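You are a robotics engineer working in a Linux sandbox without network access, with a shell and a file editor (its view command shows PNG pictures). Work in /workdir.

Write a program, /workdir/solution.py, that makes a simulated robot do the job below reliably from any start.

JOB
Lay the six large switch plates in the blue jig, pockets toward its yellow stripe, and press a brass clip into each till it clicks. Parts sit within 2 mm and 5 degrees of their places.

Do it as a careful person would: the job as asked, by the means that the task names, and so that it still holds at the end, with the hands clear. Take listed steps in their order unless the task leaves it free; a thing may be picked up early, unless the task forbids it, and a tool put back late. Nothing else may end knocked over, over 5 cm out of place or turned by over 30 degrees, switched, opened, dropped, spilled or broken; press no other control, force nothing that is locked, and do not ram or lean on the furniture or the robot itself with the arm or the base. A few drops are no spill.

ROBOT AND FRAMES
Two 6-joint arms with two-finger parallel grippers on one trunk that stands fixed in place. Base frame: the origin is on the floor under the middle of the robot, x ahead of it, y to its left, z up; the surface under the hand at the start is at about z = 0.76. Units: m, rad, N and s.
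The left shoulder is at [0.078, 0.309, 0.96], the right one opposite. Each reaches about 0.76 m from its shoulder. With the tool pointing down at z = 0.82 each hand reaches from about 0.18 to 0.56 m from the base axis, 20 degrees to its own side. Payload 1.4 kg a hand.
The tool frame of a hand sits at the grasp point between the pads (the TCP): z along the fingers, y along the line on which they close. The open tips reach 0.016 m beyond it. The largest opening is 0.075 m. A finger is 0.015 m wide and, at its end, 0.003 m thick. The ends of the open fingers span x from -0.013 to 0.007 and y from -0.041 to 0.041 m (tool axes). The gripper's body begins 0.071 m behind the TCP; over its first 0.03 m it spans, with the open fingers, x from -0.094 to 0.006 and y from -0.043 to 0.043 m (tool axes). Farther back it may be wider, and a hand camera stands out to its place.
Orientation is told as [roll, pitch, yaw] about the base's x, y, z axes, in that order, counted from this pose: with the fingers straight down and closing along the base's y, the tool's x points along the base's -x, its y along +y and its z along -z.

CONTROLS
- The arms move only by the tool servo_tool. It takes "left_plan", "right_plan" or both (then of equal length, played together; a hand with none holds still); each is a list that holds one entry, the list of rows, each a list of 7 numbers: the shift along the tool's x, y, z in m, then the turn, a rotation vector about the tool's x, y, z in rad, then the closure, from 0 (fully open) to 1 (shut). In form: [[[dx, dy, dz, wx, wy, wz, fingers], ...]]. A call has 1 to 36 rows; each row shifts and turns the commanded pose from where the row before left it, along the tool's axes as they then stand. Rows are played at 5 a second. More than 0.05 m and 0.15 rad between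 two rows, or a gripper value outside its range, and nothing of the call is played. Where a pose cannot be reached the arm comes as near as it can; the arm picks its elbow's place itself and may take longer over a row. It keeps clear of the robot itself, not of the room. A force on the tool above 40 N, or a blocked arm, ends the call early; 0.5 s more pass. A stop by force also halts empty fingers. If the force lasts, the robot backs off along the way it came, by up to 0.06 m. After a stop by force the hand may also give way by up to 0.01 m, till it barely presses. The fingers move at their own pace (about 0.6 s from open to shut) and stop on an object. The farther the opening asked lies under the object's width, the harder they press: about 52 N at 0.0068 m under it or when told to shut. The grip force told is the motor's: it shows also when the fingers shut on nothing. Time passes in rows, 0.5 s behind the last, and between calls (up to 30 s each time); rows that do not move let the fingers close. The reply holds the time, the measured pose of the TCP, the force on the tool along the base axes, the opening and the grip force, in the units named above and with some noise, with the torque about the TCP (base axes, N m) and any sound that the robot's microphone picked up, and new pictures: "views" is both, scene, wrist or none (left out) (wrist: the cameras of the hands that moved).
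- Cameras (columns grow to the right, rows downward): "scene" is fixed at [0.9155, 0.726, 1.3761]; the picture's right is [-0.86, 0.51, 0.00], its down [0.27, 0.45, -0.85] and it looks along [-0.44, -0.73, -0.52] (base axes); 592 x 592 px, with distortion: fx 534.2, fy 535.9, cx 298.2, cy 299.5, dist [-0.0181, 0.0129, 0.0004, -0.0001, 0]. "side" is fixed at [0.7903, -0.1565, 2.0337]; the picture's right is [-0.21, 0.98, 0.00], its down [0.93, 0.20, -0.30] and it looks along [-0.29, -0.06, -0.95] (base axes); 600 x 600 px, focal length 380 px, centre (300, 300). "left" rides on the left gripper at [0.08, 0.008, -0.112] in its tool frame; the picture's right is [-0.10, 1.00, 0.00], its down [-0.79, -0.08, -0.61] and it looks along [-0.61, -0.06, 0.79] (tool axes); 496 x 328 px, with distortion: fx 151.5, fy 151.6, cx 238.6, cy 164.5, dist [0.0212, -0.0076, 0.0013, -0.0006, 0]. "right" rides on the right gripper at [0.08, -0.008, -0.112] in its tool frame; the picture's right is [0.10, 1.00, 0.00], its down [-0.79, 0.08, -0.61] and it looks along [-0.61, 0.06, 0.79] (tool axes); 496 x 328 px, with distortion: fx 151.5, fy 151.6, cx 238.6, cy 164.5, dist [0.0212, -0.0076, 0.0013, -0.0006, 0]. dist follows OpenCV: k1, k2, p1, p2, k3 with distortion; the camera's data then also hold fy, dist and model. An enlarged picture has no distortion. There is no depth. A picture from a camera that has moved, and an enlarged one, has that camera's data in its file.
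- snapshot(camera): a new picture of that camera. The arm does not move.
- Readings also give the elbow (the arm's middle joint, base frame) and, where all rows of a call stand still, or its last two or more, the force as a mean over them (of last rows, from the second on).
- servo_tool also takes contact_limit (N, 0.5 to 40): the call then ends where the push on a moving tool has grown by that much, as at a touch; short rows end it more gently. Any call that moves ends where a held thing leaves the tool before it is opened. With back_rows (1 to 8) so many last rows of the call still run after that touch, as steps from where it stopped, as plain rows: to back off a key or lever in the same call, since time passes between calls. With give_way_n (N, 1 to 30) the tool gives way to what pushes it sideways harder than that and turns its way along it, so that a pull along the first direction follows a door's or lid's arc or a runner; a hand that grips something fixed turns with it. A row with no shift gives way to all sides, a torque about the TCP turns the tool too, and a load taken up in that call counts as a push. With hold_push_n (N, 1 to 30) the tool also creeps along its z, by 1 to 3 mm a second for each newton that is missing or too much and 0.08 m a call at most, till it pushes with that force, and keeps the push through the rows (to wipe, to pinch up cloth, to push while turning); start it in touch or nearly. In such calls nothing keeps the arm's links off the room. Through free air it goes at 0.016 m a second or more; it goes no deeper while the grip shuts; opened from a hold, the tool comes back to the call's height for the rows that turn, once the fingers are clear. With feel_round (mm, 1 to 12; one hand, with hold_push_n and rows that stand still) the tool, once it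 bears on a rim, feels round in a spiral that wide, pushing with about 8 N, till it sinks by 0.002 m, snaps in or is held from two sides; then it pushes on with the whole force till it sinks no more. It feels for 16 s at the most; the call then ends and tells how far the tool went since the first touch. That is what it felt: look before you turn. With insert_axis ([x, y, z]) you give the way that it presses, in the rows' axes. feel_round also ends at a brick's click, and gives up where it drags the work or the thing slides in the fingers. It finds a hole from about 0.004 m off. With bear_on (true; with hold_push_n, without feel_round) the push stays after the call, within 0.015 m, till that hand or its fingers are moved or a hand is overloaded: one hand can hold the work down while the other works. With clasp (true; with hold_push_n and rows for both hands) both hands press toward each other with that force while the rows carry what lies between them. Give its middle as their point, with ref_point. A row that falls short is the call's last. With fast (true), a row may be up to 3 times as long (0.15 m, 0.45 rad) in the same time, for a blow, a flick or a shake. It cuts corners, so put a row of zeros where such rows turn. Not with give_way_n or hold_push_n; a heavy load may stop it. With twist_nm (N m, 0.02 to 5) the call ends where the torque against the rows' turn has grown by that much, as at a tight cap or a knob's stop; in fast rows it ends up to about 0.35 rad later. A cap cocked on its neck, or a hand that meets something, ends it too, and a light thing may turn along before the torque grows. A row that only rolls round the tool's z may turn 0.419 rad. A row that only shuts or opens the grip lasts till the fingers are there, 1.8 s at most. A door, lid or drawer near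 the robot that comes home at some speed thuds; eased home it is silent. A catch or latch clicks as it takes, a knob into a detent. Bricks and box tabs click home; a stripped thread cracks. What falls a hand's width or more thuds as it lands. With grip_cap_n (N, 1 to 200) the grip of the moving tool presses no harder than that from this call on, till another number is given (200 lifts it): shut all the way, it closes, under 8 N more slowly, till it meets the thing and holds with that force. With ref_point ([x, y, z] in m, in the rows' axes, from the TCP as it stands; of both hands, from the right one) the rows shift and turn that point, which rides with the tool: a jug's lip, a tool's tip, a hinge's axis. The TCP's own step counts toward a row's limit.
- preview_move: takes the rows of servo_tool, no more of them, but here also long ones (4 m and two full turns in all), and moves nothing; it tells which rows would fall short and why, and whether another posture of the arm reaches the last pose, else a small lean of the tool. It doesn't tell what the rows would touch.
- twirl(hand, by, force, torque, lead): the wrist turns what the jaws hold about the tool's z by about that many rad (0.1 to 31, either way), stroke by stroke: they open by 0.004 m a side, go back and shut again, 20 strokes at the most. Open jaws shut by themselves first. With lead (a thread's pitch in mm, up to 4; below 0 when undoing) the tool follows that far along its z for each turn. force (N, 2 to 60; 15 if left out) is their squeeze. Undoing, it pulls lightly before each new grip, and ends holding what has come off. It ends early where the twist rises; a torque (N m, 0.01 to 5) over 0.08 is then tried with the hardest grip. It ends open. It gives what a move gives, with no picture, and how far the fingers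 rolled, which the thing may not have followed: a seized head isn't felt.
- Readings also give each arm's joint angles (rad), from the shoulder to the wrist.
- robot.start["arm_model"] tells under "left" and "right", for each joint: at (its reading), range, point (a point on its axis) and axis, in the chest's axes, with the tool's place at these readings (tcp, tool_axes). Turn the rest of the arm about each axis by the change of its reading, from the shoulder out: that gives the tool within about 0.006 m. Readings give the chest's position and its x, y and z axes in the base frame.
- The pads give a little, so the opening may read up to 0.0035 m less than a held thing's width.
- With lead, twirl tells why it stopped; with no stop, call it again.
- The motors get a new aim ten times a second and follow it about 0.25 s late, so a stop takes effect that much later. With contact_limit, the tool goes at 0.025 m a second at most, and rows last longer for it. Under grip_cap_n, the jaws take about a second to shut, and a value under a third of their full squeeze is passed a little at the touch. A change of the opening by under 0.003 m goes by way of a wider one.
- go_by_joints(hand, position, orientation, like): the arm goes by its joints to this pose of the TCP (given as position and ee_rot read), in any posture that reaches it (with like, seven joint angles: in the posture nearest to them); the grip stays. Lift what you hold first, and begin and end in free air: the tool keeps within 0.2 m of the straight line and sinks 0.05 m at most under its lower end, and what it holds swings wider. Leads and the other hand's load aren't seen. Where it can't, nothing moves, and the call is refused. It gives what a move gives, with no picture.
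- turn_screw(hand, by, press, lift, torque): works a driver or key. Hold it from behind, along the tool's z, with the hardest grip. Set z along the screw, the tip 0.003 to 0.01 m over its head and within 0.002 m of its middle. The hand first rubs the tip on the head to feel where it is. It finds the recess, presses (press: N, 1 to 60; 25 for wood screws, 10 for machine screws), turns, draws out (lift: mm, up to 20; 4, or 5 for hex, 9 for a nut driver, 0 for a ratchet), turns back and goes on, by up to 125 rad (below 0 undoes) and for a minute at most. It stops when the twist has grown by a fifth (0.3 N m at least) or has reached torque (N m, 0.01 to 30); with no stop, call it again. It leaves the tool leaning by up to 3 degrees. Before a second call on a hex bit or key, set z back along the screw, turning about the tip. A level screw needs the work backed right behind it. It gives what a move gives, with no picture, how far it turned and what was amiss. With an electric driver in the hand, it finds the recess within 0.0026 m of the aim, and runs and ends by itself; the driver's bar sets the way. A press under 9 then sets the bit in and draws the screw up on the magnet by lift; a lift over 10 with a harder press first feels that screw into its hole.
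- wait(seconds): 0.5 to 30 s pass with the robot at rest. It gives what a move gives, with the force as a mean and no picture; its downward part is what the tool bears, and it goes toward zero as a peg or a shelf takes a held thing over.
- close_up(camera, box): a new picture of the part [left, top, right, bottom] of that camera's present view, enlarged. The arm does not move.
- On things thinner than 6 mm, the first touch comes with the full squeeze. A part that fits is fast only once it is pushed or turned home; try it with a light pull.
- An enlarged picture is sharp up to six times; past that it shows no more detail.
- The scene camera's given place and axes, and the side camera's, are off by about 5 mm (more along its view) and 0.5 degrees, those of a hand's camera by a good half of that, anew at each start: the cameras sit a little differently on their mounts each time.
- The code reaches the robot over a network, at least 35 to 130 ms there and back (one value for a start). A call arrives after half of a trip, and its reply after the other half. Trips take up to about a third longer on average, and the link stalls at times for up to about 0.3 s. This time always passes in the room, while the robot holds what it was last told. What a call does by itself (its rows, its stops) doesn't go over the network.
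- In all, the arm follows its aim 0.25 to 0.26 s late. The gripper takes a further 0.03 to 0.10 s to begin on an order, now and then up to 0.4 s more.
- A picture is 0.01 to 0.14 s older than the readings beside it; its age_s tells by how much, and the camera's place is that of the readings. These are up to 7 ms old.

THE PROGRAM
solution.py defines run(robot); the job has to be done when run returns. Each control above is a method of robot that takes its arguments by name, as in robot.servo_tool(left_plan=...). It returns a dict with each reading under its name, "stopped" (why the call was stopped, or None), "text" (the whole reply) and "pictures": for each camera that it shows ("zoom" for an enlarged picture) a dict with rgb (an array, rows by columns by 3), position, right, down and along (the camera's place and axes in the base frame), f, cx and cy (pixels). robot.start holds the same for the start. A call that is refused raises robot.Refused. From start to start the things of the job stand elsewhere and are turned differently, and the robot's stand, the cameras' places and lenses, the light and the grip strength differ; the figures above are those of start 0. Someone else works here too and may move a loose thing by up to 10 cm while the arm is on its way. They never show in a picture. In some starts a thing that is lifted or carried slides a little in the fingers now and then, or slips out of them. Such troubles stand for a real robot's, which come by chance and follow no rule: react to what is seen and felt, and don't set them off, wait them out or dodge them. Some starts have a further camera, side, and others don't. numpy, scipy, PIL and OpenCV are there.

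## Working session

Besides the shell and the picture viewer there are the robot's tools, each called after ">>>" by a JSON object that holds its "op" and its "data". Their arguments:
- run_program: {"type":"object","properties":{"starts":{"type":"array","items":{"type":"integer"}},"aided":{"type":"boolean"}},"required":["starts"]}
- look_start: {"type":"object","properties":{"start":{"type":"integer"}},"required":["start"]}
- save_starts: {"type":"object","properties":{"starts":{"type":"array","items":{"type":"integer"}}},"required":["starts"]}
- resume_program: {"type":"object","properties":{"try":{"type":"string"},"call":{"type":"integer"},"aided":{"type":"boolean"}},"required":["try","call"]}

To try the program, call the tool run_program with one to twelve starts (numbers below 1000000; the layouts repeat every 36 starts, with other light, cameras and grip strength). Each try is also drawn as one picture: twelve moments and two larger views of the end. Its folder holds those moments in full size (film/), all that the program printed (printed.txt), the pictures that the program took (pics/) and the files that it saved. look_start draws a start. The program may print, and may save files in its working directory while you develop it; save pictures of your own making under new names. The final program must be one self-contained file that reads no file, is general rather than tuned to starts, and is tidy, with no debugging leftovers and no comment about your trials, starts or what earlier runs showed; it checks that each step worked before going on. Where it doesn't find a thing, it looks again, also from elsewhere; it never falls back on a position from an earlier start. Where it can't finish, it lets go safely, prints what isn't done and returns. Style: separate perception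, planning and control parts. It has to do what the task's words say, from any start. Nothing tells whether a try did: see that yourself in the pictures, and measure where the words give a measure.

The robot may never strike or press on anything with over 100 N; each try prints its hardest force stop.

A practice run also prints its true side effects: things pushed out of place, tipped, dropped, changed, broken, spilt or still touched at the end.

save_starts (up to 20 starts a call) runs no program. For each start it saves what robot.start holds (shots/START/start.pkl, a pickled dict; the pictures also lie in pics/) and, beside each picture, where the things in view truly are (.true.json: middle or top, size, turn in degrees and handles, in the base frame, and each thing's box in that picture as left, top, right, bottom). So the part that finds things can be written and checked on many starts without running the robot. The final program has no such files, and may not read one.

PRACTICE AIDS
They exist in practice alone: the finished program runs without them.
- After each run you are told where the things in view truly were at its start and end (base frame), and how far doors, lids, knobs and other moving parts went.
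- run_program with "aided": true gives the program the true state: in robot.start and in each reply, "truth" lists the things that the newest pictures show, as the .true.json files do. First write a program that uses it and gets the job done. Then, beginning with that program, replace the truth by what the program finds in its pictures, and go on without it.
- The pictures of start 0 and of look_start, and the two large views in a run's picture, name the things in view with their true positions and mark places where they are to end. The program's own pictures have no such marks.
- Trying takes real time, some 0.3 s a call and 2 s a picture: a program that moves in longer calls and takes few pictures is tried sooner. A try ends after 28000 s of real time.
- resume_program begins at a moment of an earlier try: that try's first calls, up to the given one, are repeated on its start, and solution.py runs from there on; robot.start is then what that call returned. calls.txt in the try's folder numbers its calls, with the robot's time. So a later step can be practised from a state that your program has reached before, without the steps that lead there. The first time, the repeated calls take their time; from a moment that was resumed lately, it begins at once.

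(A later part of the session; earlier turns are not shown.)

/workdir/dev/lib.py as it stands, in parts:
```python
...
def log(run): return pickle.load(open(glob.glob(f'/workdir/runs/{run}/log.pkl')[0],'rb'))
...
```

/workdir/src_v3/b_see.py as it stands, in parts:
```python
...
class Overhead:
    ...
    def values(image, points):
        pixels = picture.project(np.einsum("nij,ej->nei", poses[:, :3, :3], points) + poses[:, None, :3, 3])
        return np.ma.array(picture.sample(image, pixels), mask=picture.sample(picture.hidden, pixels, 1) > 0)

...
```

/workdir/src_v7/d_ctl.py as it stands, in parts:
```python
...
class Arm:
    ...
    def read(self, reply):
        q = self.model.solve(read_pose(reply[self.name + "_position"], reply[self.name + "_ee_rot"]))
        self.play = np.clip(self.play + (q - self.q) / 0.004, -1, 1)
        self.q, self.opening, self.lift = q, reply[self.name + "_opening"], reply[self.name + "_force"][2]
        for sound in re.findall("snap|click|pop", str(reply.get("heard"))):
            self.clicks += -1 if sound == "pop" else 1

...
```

```bash
cd /workdir && cat src/e_job.py
```

```text
# ======================================================================
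# The job
# ======================================================================

class Bench:
    """What is known of the work place, and the moves of the empty hands that find it out."""

    # Views for calibration: place along the jig toward the arm's side, span, tilt, turn, roll.
    CALIBRATION_VIEWS = ((0.04, 0.30, 0, 0.5, 0.0), (0.05, 0.25, 0, -0.6, 0.15), (0.0, 0.26, 0.5, 0.0, 0.0),
                         (-0.08, 0.25, 0.6, 0.3, 0.0), (-0.03, 0.24, 0.1, 0.9, -0.2), (0.05, 0.22, 0, 1.4, 0.0),
                         (0.06, 0.21, 0, 0.6, 0.0))

    # How far to each side of the jig the hands look for parts.
    WIDTH = 0.56

    def __init__(self, robot):
        self.arms = [Arm(robot, "left"), Arm(robot, "right")]
        self.models = [arm.model for arm in self.arms]
        self.calibration = Calibration()
        self.clutter = Clutter()
        self.loose = []
        self.seated = {PLATE: set(), CLIP: set()}
        self.leads = {PLATE: [], CLIP: []}
        self.disturbed = set()

    @property
    def jig(self):
        return self.calibration.jig

    @property
    def clicks(self):
        return sum(arm.clicks for arm in self.arms)

    def open_slots(self, kind):
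        """The slots that are ready for a part of this kind."""
        return [slot for slot in (SLOTS if kind is PLATE else sorted(self.seated[PLATE])) if slot not in self.seated[kind]]

    def stock(self, kind):
        """The loose parts of a kind that are worth trying, the least tried first."""
        return sorted((part for part in self.loose if part.kind is kind and not part.hopeless), key=lambda part: len(part.failed))

    def missing(self, kind):
        return len(SLOTS) - len(self.seated[kind]) - len(self.stock(kind))

    def undone(self):
        lacking = [f"slot {slot + 1} lacks its {kind.name}" for kind in self.seated for slot in SLOTS
                   if slot not in self.seated[kind]]
        return lacking + ["not all clips have clicked"] * (self.clicks < len(self.seated[CLIP]))

    def arm_of(self, model):
        return next(arm for arm in self.arms if arm.model is model)

    def nearest_arm(self, point):
        return min(self.arms, key=lambda arm: np.linalg.norm(point - arm.model.base))

    def within_reach(self, point):
        near = np.hypot(*(point - self.nearest_arm(point).model.base)[:2]) < ArmModel.REACH
        return near and abs(point[1] - self.jig[1, 3]) < self.WIDTH + 0.05

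    def free_space(self, kind):
        return FreeSpace(kind, self.obstacles(), self.clutter, self.jig)

    def obstacles(self, but=None):
        table = min(TABLE_Z, carry(but.pose, but.kind.corners)[:, 2].min()) if but else TABLE_Z
        boxes = [(make_pose((0, 0, table - 0.1)), np.array([4, 4, 0.1])), (raised(self.jig, -JIG_SIZE[2]), JIG_SIZE)]
        boxes += [(self.jig @ seat_pose(kind, slot), kind.size) for kind in self.seated for slot in self.seated[kind]]
        return Obstacles(boxes + [(part.pose, part.kind.size) for part in self.loose if part is not but])

    def park(self, arm):
        if arm.holding:
            arm.release()
        if np.abs(arm.q - park_joints(arm.side)).max() > 0.1:
            arm.rise(0.08)
            arm.swing(park_joints(arm.side))

    def fly(self, arm, pose):
        """Take an empty hand to a pose above the things on the table, with the other arm out of the way."""
        for other in self.arms:
            if other is not arm:
                self.park(other)
        q = arm.model.motors(pose)
        for clearance in (0.04, 0.06, 0.09, 0.12):
            arm.rise(clearance)
            way = [arm.model.actual(arm.q + (q - arm.q) * share) for share in np.linspace(0.1, 0.9, 9)]
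            if min(lowest_point(arm.model, step) for step in way) > 0.034:
                break
        arm.swing(q)

    def find_jig(self, arm):
        for x, y in ((0.42, 0.0), (0.42, 0.12), (0.42, -0.12), (0.55, 0.0), (0.34, 0.0)):
            point = np.array([x, y, TABLE_Z])
            pose = plan_view(arm.model, point, 0.34, turn=0.3 * arm.side, clearance=0.12)
            if pose is not None:
                self.fly(arm, pose)
                picture = arm.look([point], 0.22)
                fit = find_jig(picture)
                DBG('findjig', picture=picture, fit=fit, edges=jig_edges())
                if fit:
                    self.calibration.add_jig(arm.model, arm.q, arm.play, picture, fit.pose)
                    self.calibration.solve([arm.model])
                    return
        raise Setback("the jig is not to be seen")

    def view_jig(self, arm):
        known = len(self.calibration.jig_views[arm.model]) > 2
        picture = arm.look(carry(self.jig, JIG_CORNERS), 0.015 if known else 0.05)
        fit = fit_jig(picture, self.jig)
        DBG('jig', picture=picture, fit=fit, edges=jig_edges())
        if fit.score > 0.8 and fit.seen > 0.4:
            self.calibration.add_jig(arm.model, arm.q, arm.play, picture, fit.pose)
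            self.calibration.solve([arm.model])

    def view_fingertips(self, arm):
        """Look at the fingertips with the jig's blue face behind them."""
        for along, back in ((0.04, 0.008), (0.02, 0.0), (0.05, 0.016), (0.0, 0.008)):
            point = carry(self.jig, (-back, along * arm.side, 0))
            poses = [view_pose(arm.model, point, yaw_of(self.jig), tilt, 0.195, 30 * DEG) for tilt in (0, 0.15, 0.3)]
            self.fly(arm, next((pose for pose in poses if arm.model.slack(pose) > 0.02), poses[-1]))
            self.view_jig(arm)
            views = []
            for opening in (0.02, 0.062):
                arm.set_opening(opening, rest=4)
                picture = arm.look(carry(arm.pose, fingertip_points(arm.opening)), 0.012)
                pixels = find_fingertips(picture, self.jig)
                DBG('tips', picture=picture, pixels=pixels, opening=arm.opening, name=arm.name)
                if pixels is not None:
                    views.append((arm.opening, picture, pixels))
            if len(views) == 2:
                for view in views:
                    self.calibration.add_tips(arm.model, *view)
                self.calibration.solve([arm.model])
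                if np.abs(self.calibration.misses(arm.model, self.jig)[-2:]).max() < 4:
                    arm.mount_doubt = 0.4 * MM
                    return
                self.calibration.tip_views[arm.model].clear()
        raise Setback(f"the {arm.name} camera does not show its fingertips")

    def touch_jig(self, arm):
        """Rest the fingertips on the jig on both sides of a slot, to learn how far they reach."""
        rest = self.jig @ make_pose((0, 1.5 * SLOT_PITCH * arm.side, TIP_Z), hand_rotation(0))
        if strain(arm.model, rest) > 4:
            return
        arm.closure = 1 - (SLOT_PITCH - 3 * MM) / FULL_OPENING
        self.fly(arm, plan_lift(arm.model, rest, 0.045))
        arm.approach(raised(rest, 3 * MM), 3 * MM)
        arm.travel(raised(rest, -6 * MM), step=2 * MM)
        picture = arm.look(carry(rest, [(0, 0, TIP_Z)]), 0.07)
        fit = track_jig(picture, self.jig, ())
        DBG('touch', picture=picture, fit=fit, edges=jig_edges(), tip=carry(inverse(fit.pose) @ arm.pose, (0, 0, TIP_Z)), by_model=carry(inverse(self.jig) @ arm.pose, (0, 0, TIP_Z)), lift=arm.lift)
        if fit.score > 0.8 and arm.pose[2, 3] > rest[2, 3] - 4 * MM:
            self.calibration.add_jig(arm.model, arm.q, arm.play, picture, fit.pose)
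            self.calibration.add_touch(arm.model, picture, fit.pose)
        arm.closure = 0.0
        arm.rise(0.04)

    def circle_jig(self, arm, views, aside=0.0):
        for along, span, tilt, turn, roll in views:
            point = carry(self.jig, (0, along * arm.side, 0))
            pose = plan_view(arm.model, point, span, tilt, turn * arm.side + aside, roll * arm.side)
            if pose is not None:
                self.fly(arm, pose)
                self.view_jig(arm)

    def calibrate(self, arm):
        """Learn the jig's place, and where a hand and its camera truly are."""
        self.calibration.forget(arm.model)
        self.find_jig(arm)
        self.circle_jig(arm, self.CALIBRATION_VIEWS[:3])
        self.view_fingertips(arm)
        self.circle_jig(arm, self.CALIBRATION_VIEWS[3:])
        if not self.calibration.agrees(arm.model):
            self.circle_jig(arm, self.CALIBRATION_VIEWS, 0.25)
        if not self.calibration.agrees(arm.model):
            raise Setback(f"the {arm.name} camera's views of the jig do not agree")
        self.touch_jig(arm)
        self.calibration.solve(self.models[:self.arms.index(arm) + 1])
        DBG('cal' if arm.side < 0 else 'cal0', jig=self.jig, errors=[a.model.errors for a in self.arms], misses=[[round(float(abs(x).max()), 1) for x in self.calibration.misses(a.model, self.jig)] for a in self.arms])

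    def note(self, kind, fit):
        """Bring the list of loose parts up to date with a fit; gives the part, or None if it is fast in a plate."""
        if kind is CLIP and self.clicks > len(self.seated[CLIP]):
            for slot in self.open_slots(CLIP):
                if distance(fit.pose, self.jig @ seat_pose(CLIP, slot)) < 6 * MM:
                    self.seated[CLIP].add(slot)
                    return None
            if any(part.kind is PLATE and distance(fit.pose, part.pose @ CLIP_IN_PLATE) < 8 * MM for part in self.loose):
                return None
        part = next((part for part in self.loose if part.kind is kind
                     and distance(part.pose @ kind.middle, fit.pose @ kind.middle) < 0.9 * kind.size[1]), None)
        if part is None:
            part = Part(kind, fit.pose)
            self.loose.append(part)
        part.pose, part.askew = fit.pose if fit.askew else levelled(fit.pose, part.pose, kind.period), fit.askew
        return part

    def view(self, arm, point, span, margin, **view):
        """A picture of a place from `span` away, or None if the arm has no way to take it."""
        pose = plan_view(arm.model, point, span, **view)
        if pose is None:
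            return None
        arm.closure = 0.0
        self.fly(arm, pose)
        return arm.look([point], margin)

    def examine(self, arm, point, close=False, askew=None, **view):
        """Look at the table round a point and give the loose parts there; those of the kind `askew` may lie anyhow."""
        point = np.r_[point[0], np.clip(point[1], self.jig[1, 3] - self.WIDTH, self.jig[1, 3] + self.WIDTH), TABLE_Z]
        span, margin, half = (0.22, 0.055, 0.05) if close else (0.3, 0.09, 0.14)
        picture = self.view(arm, point, span, margin, **view)
        if picture is None:
            return []
        jig = self.sight_jig(picture)
        seen = [self.note(kind, fit) for kind, filled in self.seated.items() if len(filled) < len(SLOTS)
                for fit in find_parts(picture, kind, point[:2], half, jig, filled, kind is askew)
                if self.within_reach(fit.pose[:3, 3])]
        seen = list(filter(None, seen))
        self.clutter.add(picture, [carry(part.pose, part.kind.corners) for part in seen])
        DBG('examine', picture=picture, point=point, askew=askew, close=close, seated={k.name: set(v) for k, v in self.seated.items()}, fits=[dict(kind=p.kind.name, pose=p.pose, score=p.askew, seen=0) for p in seen])
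        return seen

    def survey(self):
        for arm in reversed(self.arms):
            for point in survey_points(arm.model):
                self.examine(arm, point)

    def lose(self, kind, way, askew):
        """Note that a part is somewhere along a way or near its end, and whether it may lie askew."""
        self.leads[kind] = way[::-1] + points_round(way[-1])
        if askew:
            self.disturbed.add(kind)

    def scan(self, point, askew, attempt):
        """Look round a point from afar, at each attempt from another side; gives the loose parts there."""
        return self.examine(self.nearest_arm(point), point, askew=askew, turn=0.4 * ((attempt + 1) % 3 - 1))

    def search(self, kind, attempt):
        """Follow the leads until no part of a kind is missing."""
        points, self.leads[kind] = self.leads[kind], []
        for point in points:
            self.scan(point, kind if kind in self.disturbed else None, attempt)
            if self.missing(kind) <= 0:
                return

    def search_everywhere(self, kind, attempt):
        self.leads[kind] = list(carry(self.jig, grid([0], (-100, 0, 100), [0])))
        self.leads[kind] += [point for arm in self.arms for point in survey_points(arm.model, (attempt + 2) % 3 - 1)]
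        if attempt > 1:
            self.disturbed.add(kind)
        self.search(kind, attempt)

    def clip_solids(self, slots):
        return [carry(self.jig @ seat_pose(CLIP, slot), CLIP.corners) for slot in slots]

    def sight_jig(self, picture, covers=()):
        """The jig's pose as a picture shows it, apart from what some solids cover."""
        return track_jig(picture, self.jig, self.seated[PLATE], [*self.clip_solids(self.seated[CLIP]), *covers]).pose

    def unseated(self, picture, slot, kinds):
        """Those of some kinds that a picture does not show in their seats in a slot."""
        clips = self.clip_solids(self.seated[CLIP] | {slot} if self.clicks else ())
        jig = self.sight_jig(picture, clips + [carry(self.jig @ slot_pose(slot), PLATE.corners)])
        DBG('check', slot=slot)
        return [kind for kind in kinds if not (plate_sits(picture, jig @ slot_pose(slot), clips) if kind is PLATE else
                                               clip_sits(picture, jig @ seat_pose(CLIP, slot)))]

    def check(self, slot, kinds):
        """Those of some kinds that are not seen in a slot, neither from one side nor from another."""
        point = carry(self.jig @ slot_pose(slot), (0, 0, PLATE.size[2]))
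        arm = self.nearest_arm(point)
        for turn, tilt in ((0.0, 0.25), (0.6, 0.1), (-0.5, 0.1)):
            picture = self.view(arm, point, 0.2, 0.05, turn=turn * arm.side, tilt=tilt) if kinds else None
            if picture:
                kinds = self.unseated(picture, slot, kinds)
        return kinds

    def push_clip(self, slot):
        """Press the clip that lies in a slot's pocket down with shut fingertips."""
        model, tool = plan_push(self.models, self.jig @ seat_pose(CLIP, slot))
        arm = self.arm_of(model)
        arm.closure = 1.0
        self.fly(arm, plan_lift(model, plan_glide(model, tool)[0], 0.015))
        picture = arm.look(carry(self.jig @ slot_pose(slot), PLATE.corners), 0.03)
        tool = self.sight_jig(picture, self.clip_solids([slot])) @ inverse(self.jig) @ tool
        arm.approach(raised(tool, 5 * MM), 1.5 * MM)
        arm.travel(tool, step=2 * MM)
        DBG('push', slot=slot, picture=arm.look(carry(self.jig @ slot_pose(slot), PLATE.corners), 0.01), miss=(tool - arm.pose)[:3, 3])
        arm.press_home()
        arm.ease()
< truncated lines 291-313 >
... with a radian of tilt.
    FLEX, FLEX_BY_TILT = 0.4 * MM, -2.7 * MM

    def __init__(self, bench, arm, move):
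        self.bench, self.arm, self.move = bench, arm, move
        self.part, self.kind, self.grasp = move.part, move.part.kind, move.grasp
        self.clicks = bench.clicks
        self.held = None
        self.at_seat = False

    @property
    def clicked(self):
        return self.kind is CLIP and self.bench.clicks > self.clicks

    def hover(self):
        """Bring the open hand over the part and take a last look at it; gives the picture."""
        arm, part, grasp = self.arm, self.part, self.grasp
        arm.closure = 1 - min((grasp.width + 2 * grasp.gap) / FULL_OPENING, 1)
        hover = plan_glide(arm.model, part.foot @ grasp.hold)[0]
        self.bench.fly(arm, plan_lift(arm.model, plan_glide(arm.model, hover)[0], 5 * MM))
        arm.travel(hover, step=6 * MM)
        arm.correct(hover)
        picture = arm.look(carry(part.pose, self.kind.corners), 0.01)
        if not part.askew:
            picture = picture.without([carry(self.bench.sight_jig(picture), JIG_TOP)])
        fit = fit_lying(picture, self.kind, part.pose)
        DBG('hover', picture=picture, fit=fit, kind=self.kind, was=part.pose, askew=part.askew)
        if fit.score < 0.45:
            raise Setback(f"the {self.kind.name} is not under the hand")
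        part.pose = fit.pose if part.askew else levelled(fit.pose, part.pose, self.kind.period)
        return picture

    def reach(self, tool, tolerance):
        """Bring the open fingers down beside the part, to within `tolerance` of the right height."""
        sideways = min(self.grasp.gap / 2, 2.5 * MM)
        if not self.arm.approach(tool, (sideways, sideways, tolerance), self.grasp.gap, 7):
            raise Setback(f"the fingers do not get down beside the {self.kind.name}")

    def feel_floor(self):
        """Rest the open fingers on the table beside the part; gives how much higher than expected that is."""
        arm, tool = self.arm, self.part.pose @ self.grasp.hold
        self.reach(tool, 3 * MM)
        arm.travel(raised(tool, -self.grasp.height - 8 * MM), step=3 * MM)
        rise = arm.fingertips[:, 2].min() + self.FLEX + self.FLEX_BY_TILT * self.grasp.tilt - self.part.pose[2, 3]
        DBG('floor', kind=self.kind, rise=rise, z=self.part.pose[2, 3], lift=arm.lift, name=arm.name, tilt=self.grasp.tilt, tool=arm.pose)
        arm.travel(plan_glide(arm.model, tool, self.grasp.gap)[1], step=6 * MM, rest=0)
        if abs(rise) > 6 * MM:
            raise Setback(f"the {self.kind.name} does not stand free on the table")
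        return rise

    def pick(self):
        """Take hold of a part that stands on the table, at a well known height."""
        arm, part = self.arm, self.part
        picture = self.hover()
        part.pose = picture.slid(part.pose, self.feel_floor())
        self.reach(part.pose @ self.grasp.hold, 0.9 * MM if self.move.slot is not None else 2 * MM)
        arm.set_opening(0, rest=3)
        self.held = squared(inverse(arm.pose) @ part.pose, self.grasp.quarter)
        DBG('grip', miss=(part.pose @ self.grasp.hold - arm.pose)[:3, 3], opening=arm.opening, width=self.grasp.width)
        if not arm.holds(self.grasp.width):
            raise Setback(f"the fingers did not close on the {self.kind.name}")

    def pick_askew(self):
        """Take hold of a part that lies anyhow, as deep as the fingers get."""
        arm, before = self.arm, self.part.pose
        foot = self.part.foot
        self.hover()
        tool = self.part.pose @ inverse(before) @ foot @ self.grasp.hold
        self.reach(raised(tool, 7 * MM), 2 * MM)
        arm.travel(raised(tool, -1 * MM), step=2 * MM)
        arm.set_opening(0, rest=3)
        DBG('grip', miss=(tool - arm.pose)[:3, 3], opening=arm.opening, width=self.grasp.width)
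        if not arm.holding:
            raise Setback(f"the fingers did not close on the {self.kind.name}")

    def bring(self, tool, foot_z):
        """Carry the held part across to over a tool pose at which its foot would be at `foot_z`."""
        arm = self.arm
        height = max(TABLE_Z + self.CARRY_HEIGHT[self.kind] - foot_z, arm.pose[2, 3] + 0.02 - tool[2, 3])
        arm.travel(*plan_carry(arm.model, arm.pose, tool, height))
        if not arm.holding:
            raise Setback(f"the {self.kind.name} has left the fingers")

    def put_down(self, tool):
        """Lower the held part until it rests on the table, and let go."""
        arm = self.arm
        self.bring(tool, TABLE_Z)
        arm.travel(raised(tool, 6 * MM), step=5 * MM, rest=0)
        arm.travel(raised(tool, -9 * MM), step=2.5 * MM)
        DBG('putdown', z=arm.pose[2, 3] - tool[2, 3], lift=arm.lift)
        if arm.pose[2, 3] > tool[2, 3] + 7 * MM:
            self.bench.clutter.mark(tool)
            raise Setback(f"something is in the way under the {self.kind.name}")
        arm.release()

    def put_aside(self):
        """Put the held part on a free spot, to take hold of it anew."""
        arm, part = self.arm, self.part
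        arm.ease()
        hold = self.grasp.hold if self.held is None else inverse(self.held)
        goal = plan_spot(arm.model, arm.pose, hold, self.bench.free_space(self.kind),
                         upright_holds([arm.model], part.size), arm.pose[:3, 3])
        self.put_down(part.foot @ hold if goal is None else goal)

    def measure(self, thorough):
        """From one picture, find how the part lies in the fingers; gives the picture and the seat's pose."""
        bench, arm, kind = self.bench, self.arm, self.kind
        if not arm.holds(self.grasp.width):
            raise Setback(f"the {kind.name} is not square in the fingers")
        slot = carry(bench.jig @ slot_pose(self.move.slot), PLATE.corners)
        picture = arm.look(np.r_[slot, carry(arm.pose @ self.held, kind.corners)], 0.018)
        fit = fit_held(picture, kind, arm.pose @ self.held, self.grasp.quarter, thorough)
        DBG('held', picture=picture, fit=fit, kind=kind, was=arm.pose @ self.held, tool=arm.pose)
        self.held = inverse(arm.pose) @ fit.pose
        jig = track_jig(picture, bench.jig, bench.seated[PLATE], [carry(fit.pose, kind.corners)])
        DBG('track', picture=picture, fit=jig, edges=jig_edges(bench.seated[PLATE]), was=bench.jig)
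        return picture, jig.pose @ inverse(bench.jig) @ self.move.goal

    def work_in(self, way):
        """Take the held part along a way into its seat; tells whether it has gone in."""
        arm = self.arm
        arm.approach(way[0], (1.5 * MM, 1.5 * MM, 2 * MM))
        arm.travel(*way[1:], step=2.5 * MM)
        picture, seat = self.measure(thorough=False)
        part = arm.pose @ self.held
        height = part[2, 3] - seat[2, 3]
        aside = min(distance(seat, part), distance(seat, picture.slid(part, -height)))
        DBG('inserted', kind=self.kind, off=step_between(seat, part) * 1e3, aside=aside, lift=arm.lift, clicked=self.clicked, slot=self.move.slot)
        sunk = aside < self.SEAT_SLACK[self.kind] and height < self.kind.seat_depth - 1.2 * MM
        return sunk or self.kind is PLATE and outline_fits(picture, seat)

    def insert(self):
        """Carry the held part to its seat, work it in, and let go."""
        arm, goal = self.arm, self.move.goal
        self.bring(goal @ inverse(self.held), goal[2, 3])
        self.at_seat = True
        for attempt in range(4):
            _, seat = self.measure(thorough=True)
            ways = plan_insertions(arm.model, self.kind, seat, self.held)
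            if not ways:
                break
            way = ways[attempt // 2 % len(ways)]
            if self.work_in(way):
                if self.kind is PLATE:
                    return arm.release()
                if not self.clicked:
                    arm.press_home()
            if not self.clicked:
                arm.ease()
                arm.play_rows([], rest=2)
            if self.clicked:
                return arm.release()
            arm.travel(plan_lift(arm.model, arm.pose, 0.008), plan_glide(arm.model, way[0])[0], step=4 * MM)
        raise Setback(f"the {self.kind.name} does not go into its seat")

    def confirm_seated(self):
        """See that the part sits; of a clip, also that it has stayed clicked and that its plate still sits."""
        bench, arm, kind, slot = self.bench, self.arm, self.kind, self.move.slot
        arm.closure = 0.0
        arm.travel(plan_lift(arm.model, arm.pose, 0.02))
        picture = arm.look(carry(bench.jig @ slot_pose(slot), PLATE.corners), 0.02)
        if bench.check(slot, bench.unseated(picture, slot, {PLATE, kind})):
            raise Setback(f"the {kind.name} does not sit in its seat")
        if kind is CLIP and not self.clicked:
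            bench.push_clip(slot)
            if not self.clicked:
                raise Setback("the clip has popped up and does not click in again")
        bench.seated[kind].add(slot)
        if bench.clicks > len(bench.seated[CLIP]) and not bench.unseated(picture, slot, [CLIP]):
            bench.seated[CLIP].add(slot)

    def make(self):
        part = self.part
        part.failed.append((self.arm.side, self.grasp.quarter))
        if part.askew:
            self.pick_askew()
        else:
            self.pick()
        self.bench.loose.remove(part)
        if self.move.slot is None:
            self.put_down(self.move.goal)
        else:
            self.insert()
            self.confirm_seated()

    def abandon(self):
        """After a setback, put down what the hand still holds and take the hand clear."""
        arm = self.arm
        for _ in range(3):
            if not arm.holding or self.clicked:
                break
            with suppress(Setback):
                self.put_aside()
        if arm.holding:
            arm.release()
        elif lowest_point(arm.model, arm.pose) < 0.03:
            arm.withdraw(3 * MM)


class Job:
    """Chooses the moves, and finds the parts again when one of them goes wrong."""

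    def __init__(self, robot):
        self.bench = Bench(robot)
        self.confirmed = set()
        self.setbacks = 0
        self.searches = {PLATE: 0, CLIP: 0}

    def report(self, setback):
        self.setbacks += 1
        DBG('setback', text=str(setback))
        print(f"Setback: {setback}.")

    def insist(self, step, *arguments):
        for _ in range(2):
            try:
                return step(*arguments)
            except Setback as setback:
                self.report(setback)
        return step(*arguments)

    def plan(self, kind):
        """The next move: parts that lie askew come first, since they may be in the way."""
        bench, models = self.bench, self.bench.models
        parts, space = bench.stock(kind), bench.free_space(kind)
        for part in parts:
            move = part.askew and plan_rescue(models, part, bench.obstacles(but=part), space)
            if move:
                return move
        grasps = {part: {model: plan_grasps(model, part, bench.obstacles(but=part)) for model in models}
                  for part in parts if not part.askew}
        return plan_move(models, grasps, bench.open_slots(kind), bench.jig, space)

    def confirm(self, arm, part):
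        """Look at a part again before reaching for it, closely and if need be from afar."""
        bench, place = self.bench, part.pose[:3, 3]
        askew = part.kind if part.askew or part.failed else None
        broadside = np.clip(wrapped(yaw_of(part.pose) + np.pi / 2 - arm.model.bearing(place), np.pi), -0.9, 0.9)
        views = [dict(turn=turn + broadside * part.askew, tilt=0.2 * part.askew, angle=20 * DEG)
                 for turn in np.roll((0.0, 0.5, -0.5), len(part.failed))[:2]]
        if not (any(part in bench.examine(arm, place, True, askew, **view) for view in views)
                or part in bench.scan(place, askew, self.setbacks)):
            bench.loose.remove(part)
            bench.lose(part.kind, [place], part.askew)
            raise Setback(f"a {part.kind.name} is no longer where it was")
        self.confirmed.add(part)

    def make(self, move):
        bench, arm, part = self.bench, self.bench.arm_of(move.model), move.part
        DBG('move', kind=part.kind, arm=arm.name, grasp=(move.grasp.quarter, move.grasp.tilt, move.grasp.ahead, move.grasp.gap), cost=move.cost, slot=move.slot, pose=part.pose, goal=move.goal, askew=part.askew)
        handling, mishap = Handling(bench, arm, move), False
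        self.confirmed.clear()
        try:
            handling.make()
        except Setback as setback:
            self.report(setback)
            mishap = True
            if arm.holding and part in bench.loose:
                bench.loose.remove(part)
            handling.abandon()
        if part not in bench.loose and (mishap or move.slot is None):
            bench.lose(part.kind, points_along(part.pose[:3, 3], arm.pose[:3, 3]), mishap or part.askew)
        if mishap and handling.at_seat:
            bench.audit([slot for slot in SLOTS if abs(slot - move.slot) <= 1])

    def advance(self, kind):
        """Take one step toward seating all parts of a kind; tells whether there was one to take."""
        bench = self.bench
        if not bench.open_slots(kind):
            return False
        if bench.leads[kind]:
            bench.search(kind, self.setbacks)
            return True
        move = self.plan(kind)
        if move is None or bench.missing(kind) > 0 and not self.searches[kind]:
            if self.searches[kind] == 4:
                return False
            self.searches[kind] += 1
            bench.search_everywhere(kind, self.searches[kind])
        elif move.part in self.confirmed:
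            self.make(move)
        else:
            self.confirm(bench.arm_of(move.model), move.part)
        return True

    def work(self):
        """Seat the plates, then the clips, until a last look at all slots changes nothing."""
        bench = self.bench
        for arm in bench.arms:
            self.insist(bench.calibrate, arm)
        self.insist(bench.survey)
        for _ in range(200):
            try:
                if not self.advance(PLATE) and not self.advance(CLIP):
                    undone = bench.undone()
                    bench.audit()
                    if bench.undone() == undone:
                        return
            except Setback as setback:
                self.report(setback)

    def finish(self):
        """Take both hands clear, and tell what is not done."""
        for arm in self.bench.arms:
            with suppress(Setback):
                self.insist(self.bench.park, arm)
        undone = self.bench.undone()
        print("Not done: " + "; ".join(undone) + "." if undone else "All six plates are in the jig with their clips clicked in.")


def run(robot):
    job = Job(robot)
    try:
        job.work()
    except Setback as setback:
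        print(f"Giving up: {setback}.")
    finally:
        job.finish()
```

```bash
cd /workdir && cat > /tmp/oor.py <<'E'
exec(open('/workdir/dev/lib.py').read())
for run,rng in (('025_start26',range(262,274)),('024_start61',range(246,262))):
    L=log(run); i=0
    print(run, L[0].keys() if isinstance(L[0],dict) else type(L[0]))
    for e in L:
        tag=e[0] if not isinstance(e,dict) else e['tag']
        d=e if isinstance(e,dict) else e[-1]
        if tag=='call':
            i+=1
            if 'out of reach' in d['r'].get('text',''):
                print(i, d['kw'].keys(), len(list(d['kw'].values())[0][0]), d['r']['text'][:900]); print()
E
OMP_NUM_THREADS=1 python3 /tmp/oor.py; cat dev/trace.py; cat src/z_debug.py
```

```text
025_start26 dict_keys(['tag', 'n', 't', 'call', 'kw', 'r'])
266 dict_keys(['right_plan']) 16 t: 586.5
left_position: [0.2468, 0.4799, 1.0192]
left_ee_rot: [0.005, -0.047, 0.75]
left_force: [-0.1, 0.3, -0.5]
left_torque: [-0.02, 0.0, 0.02]
left_opening: 0.0749
left_gripper_force: 0.0
left_joint angles: [-0.763, 0.086, 0.0, 1.573, 1.436, 1.576, -0.012]
left_elbow: [0.0916, 0.3267, 1.2235]
right_position: [0.5926, -0.4549, 0.7807]
right_ee_rot: [0.026, -0.341, -1.388]
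right_force: [-6.7, 2.3, 3.9]
right_torque: [0.03, -0.14, 0.02]
right_opening: 0.0718
right_gripper_force: 0.1
right_joint angles: [-0.264, 1.405, 0.0, 0.323, 1.237, 1.864, 1.093]
right_elbow: [0.332, -0.3723, 1.0033]
right hand out of reach, approached as far as the arm can: row 14 (row 14: the arm can't take that pose from this posture; short by 0.01 m and 0.017 rad)
right joints allow a turn about the tool's z of: [0.0, 0.0]
chest position: [-0.0, -0.0, 0.9603]
chest axes: [[1.0, 0.0, 0.0001], [0.0, 1.0, -0.0001], 

024_start61 dict_keys(['tag', 'n', 't', 'call', 'kw', 'r'])
248 dict_keys(['right_plan']) 16 t: 586.2
left_position: [0.2508, 0.4779, 1.0191]
left_ee_rot: [-0.007, -0.049, 0.745]
left_force: [0.8, -0.2, 0.7]
left_torque: [0.0, 0.02, 0.01]
left_opening: 0.0749
left_gripper_force: 0.0
left_joint angles: [-0.754, 0.091, 0.0, 1.567, 1.435, 1.564, -0.009]
left_elbow: [0.0927, 0.3274, 1.2222]
right_position: [0.6041, -0.4681, 0.777]
right_ee_rot: [0.002, -0.351, 0.14]
right_force: [0.2, -0.6, 4.9]
right_torque: [-0.08, -0.01, -0.05]
right_opening: 0.0408
right_gripper_force: 0.0
right_joint angles: [-0.312, 1.408, 0.0, 0.337, 1.079, 1.419, -0.428]
right_elbow: [0.3292, -0.3885, 1.0027]
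right hand out of reach, approached as far as the arm can: row 1 (row 1: the arm can't take that pose from this posture; short by 0.006 m and 0.035 rad)
right joints allow a turn about the tool's z of: [0.0, -0.175]
chest position: [-0.0, 0.0003, 0.96]
chest axes: [[1.0, 0.0, 0.0001], [0.0, 1.0, -0.0001

259 dict_keys(['right_plan']) 17 t: 619.4
left_position: [0.2507, 0.4778, 1.0192]
left_ee_rot: [-0.007, -0.049, 0.745]
left_force: [-0.4, 0.2, 0.2]
left_torque: [0.02, -0.01, 0.01]
left_opening: 0.0749
left_gripper_force: 0.0
left_joint angles: [-0.754, 0.091, 0.0, 1.567, 1.435, 1.564, -0.009]
left_elbow: [0.0927, 0.3274, 1.2222]
right_position: [0.6017, -0.4667, 0.7784]
right_ee_rot: [0.005, -0.335, 0.057]
right_force: [-1.5, 0.3, 1.2]
right_torque: [0.03, -0.05, 0.02]
right_opening: 0.0409
right_gripper_force: 0.0
right_joint angles: [-0.309, 1.41, 0.0, 0.328, 1.091, 1.447, -0.349]
right_elbow: [0.3252, -0.3865, 1.0004]
right hand out of reach, approached as far as the arm can: row 1 (row 1: the arm can't take that pose from this posture; short by 0.005 m and 0.0 rad)
right joints allow a turn about the tool's z of: [0.0, -0.175]
chest position: [0.0001, 0.0002, 0.96]
chest axes: [[1.0, 0.0, 0.0], [0.0, 1.0, 0.0], [0.

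exec(open('/workdir/dev/lib.py').read())
run=sys.argv[1]; a=int(sys.argv[2]) if len(sys.argv)>2 else 0; b=int(sys.argv[3]) if len(sys.argv)>3 else 1e9
def f(v,n=1): return '['+' '.join(f'{x:.{n}f}' for x in np.ravel(v))+']'
for e in log(run):
    if not a<=e['call']<=b: continue
    t=e['tag']; p=f"{e['call']}"
    if t=='touch': print(p,'touch tip',f(e['tip']*1e3),'model',f(e['by_model']*1e3),'F',e['lift'],'%.2f'%e['fit']['score'])
    elif t=='cal': print(p,'cal',e['misses'])
    elif t=='move': g=e['grasp']; print(f"\n{p} t{e['t']:.0f} {e['kind']} {e['arm'][0]} q{g[0]} t{g[1]/DEG:.0f} a{g[2]*1e3:.0f} g{g[3]*1e3:.1f} {f(e['pose'][:3,3],3)}>{e['slot'] if e['slot'] is not None else f(e['goal'][:2,3],2)}",end=' ')
    elif t=='approach': print('a'+(f(e['miss']*1e3)+('q%.2f'%e['q'][2] if e['attempt']==0 else '') if len(sys.argv)>4 else ''),end=' ')
    elif t=='hover': print(f"hov {e['fit']['score']:.2f}{f(step_between(e['was'],e['fit']['pose'])[:3]*1e3)}",end=' ')
    elif t=='grip': print(f"grip{f(e['miss'][:3]*1e3)} o{(e['opening']-e['width'])*1e3:.1f}",end=' ')
    elif t=='held': d=step_between(e['was'],e['fit']['pose'])*1e3; print(f"h{e['fit']['score']:.2f}"+(f(d[:3])+f(d[3:],0) if abs(d[:3]).max()>1 or abs(d[3:]).max()>25 else ''),end=' ')
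    elif t=='track': d=step_between(e['was'],e['fit']['pose'])*1e3; print((f"j{e['fit']['score']:.2f}"+f(d[:3])+' ') if abs(d[:3]).max()>1.5 or e['fit']['score']<0.8 else '',end='')
    elif t=='inserted': print(f"IN{f(e['off'][:3])}"+('click' if e['clicked'] else ''),end=' ')
    elif t=='press': print(f"p{e['depth']*1e3:.0f}:{e['lift']:.0f}N"+('click' if e['clicked'] else ''),end=' ')
    elif t=='inspect': print(f"insp{e['fit']['score']:.2f}{f(e['off'][:3])}{f(e['off'][3:],0)}",end=' ')
    elif t=='check': print(f"CHK{e['slot']}",end=' ')
    elif t=='outline': print('ol%.1f/%d'%(abs(e['misses']).max() if len(e['misses']) else 9,len(e['misses'])),end=' ')
    elif t=='floor': print('fl%.1f'%(e['rise']*1e3),end=' ')
    elif t=='push': print('PUSH',f(e['miss']*1e3),end=' ')
    elif t=='drop': print('DROP',f(e['pose'][:3,3],3),end=' ')
    elif t=='setback': print(f"\n  {p} SETBACK {e['text']}",end=' ')
    elif t=='call' and 'text' in e['r']:
        x=[l for l in e['r']['text'].split('\n') if l and not l.startswith(('left_','right_','chest','t:','left joints','right joints','stops so far')) and 'picture' not in l and e['n']!='close_up']
        if x: print('<'+p+' '+' '.join(x)[:110]+'>',end=' ')
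print()


# ---- development harness (never part of the final file)
import pickle, traceback, time
np.set_printoptions(precision=3, suppress=True, linewidth=200)
LOG = []; LIMIT = 3600
STATE = dict(t=0.0, calls=0, truth=None)
def DBG(tag, **kw):
    e = dict(tag=tag, t=STATE['t'], call=STATE['calls'])
    for k, v in kw.items():
        if isinstance(v, Picture):
            v = dict(png=cv2.imencode('.jpg', v.rgb, [cv2.IMWRITE_JPEG_QUALITY, 97])[1], f=v.focal, centre=v.centre, pose=v.pose, hidden=cv2.imencode('.png', v.hidden)[1])
        elif isinstance(v, Fit): v = dict(vars(v))
        elif isinstance(v, Kind): v = v.name
        elif isinstance(v, np.ndarray): v = v.astype(np.float32) if v.size > 100 else v.copy()
        e[k] = v
    LOG.append(e)
class Proxy:
    def __init__(s, robot): s._r = robot; s.start = robot.start; s.Refused = robot.Refused; STATE['truth'] = robot.start.get('truth')
    def __getattr__(s, n):
        f = getattr(s._r, n)
        def g(**kw):
            if STATE['t'] > LIMIT: raise KeyError('debug time limit')
            r = f(**kw); STATE['calls'] += 1; STATE['t'] = r.get('t', STATE['t'])
            LOG.append(dict(tag='call', n=n, t=STATE['t'], call=STATE['calls'], kw=kw, r={k: v for k, v in r.items() if k != 'pictures'}))
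            return r
        return g
def guarded(body):
    def run(robot):
        t0 = time.process_time()
        try: body(Proxy(robot))
        except Exception: print(traceback.format_exc()[-900:])
        finally:
            pickle.dump(LOG, open('log.pkl', 'wb')); print('t %.0f calls %d cpu %.0f' % (STATE['t'], STATE['calls'], time.process_time() - t0))
    return run
if 'run' in globals(): run = guarded(run)
```

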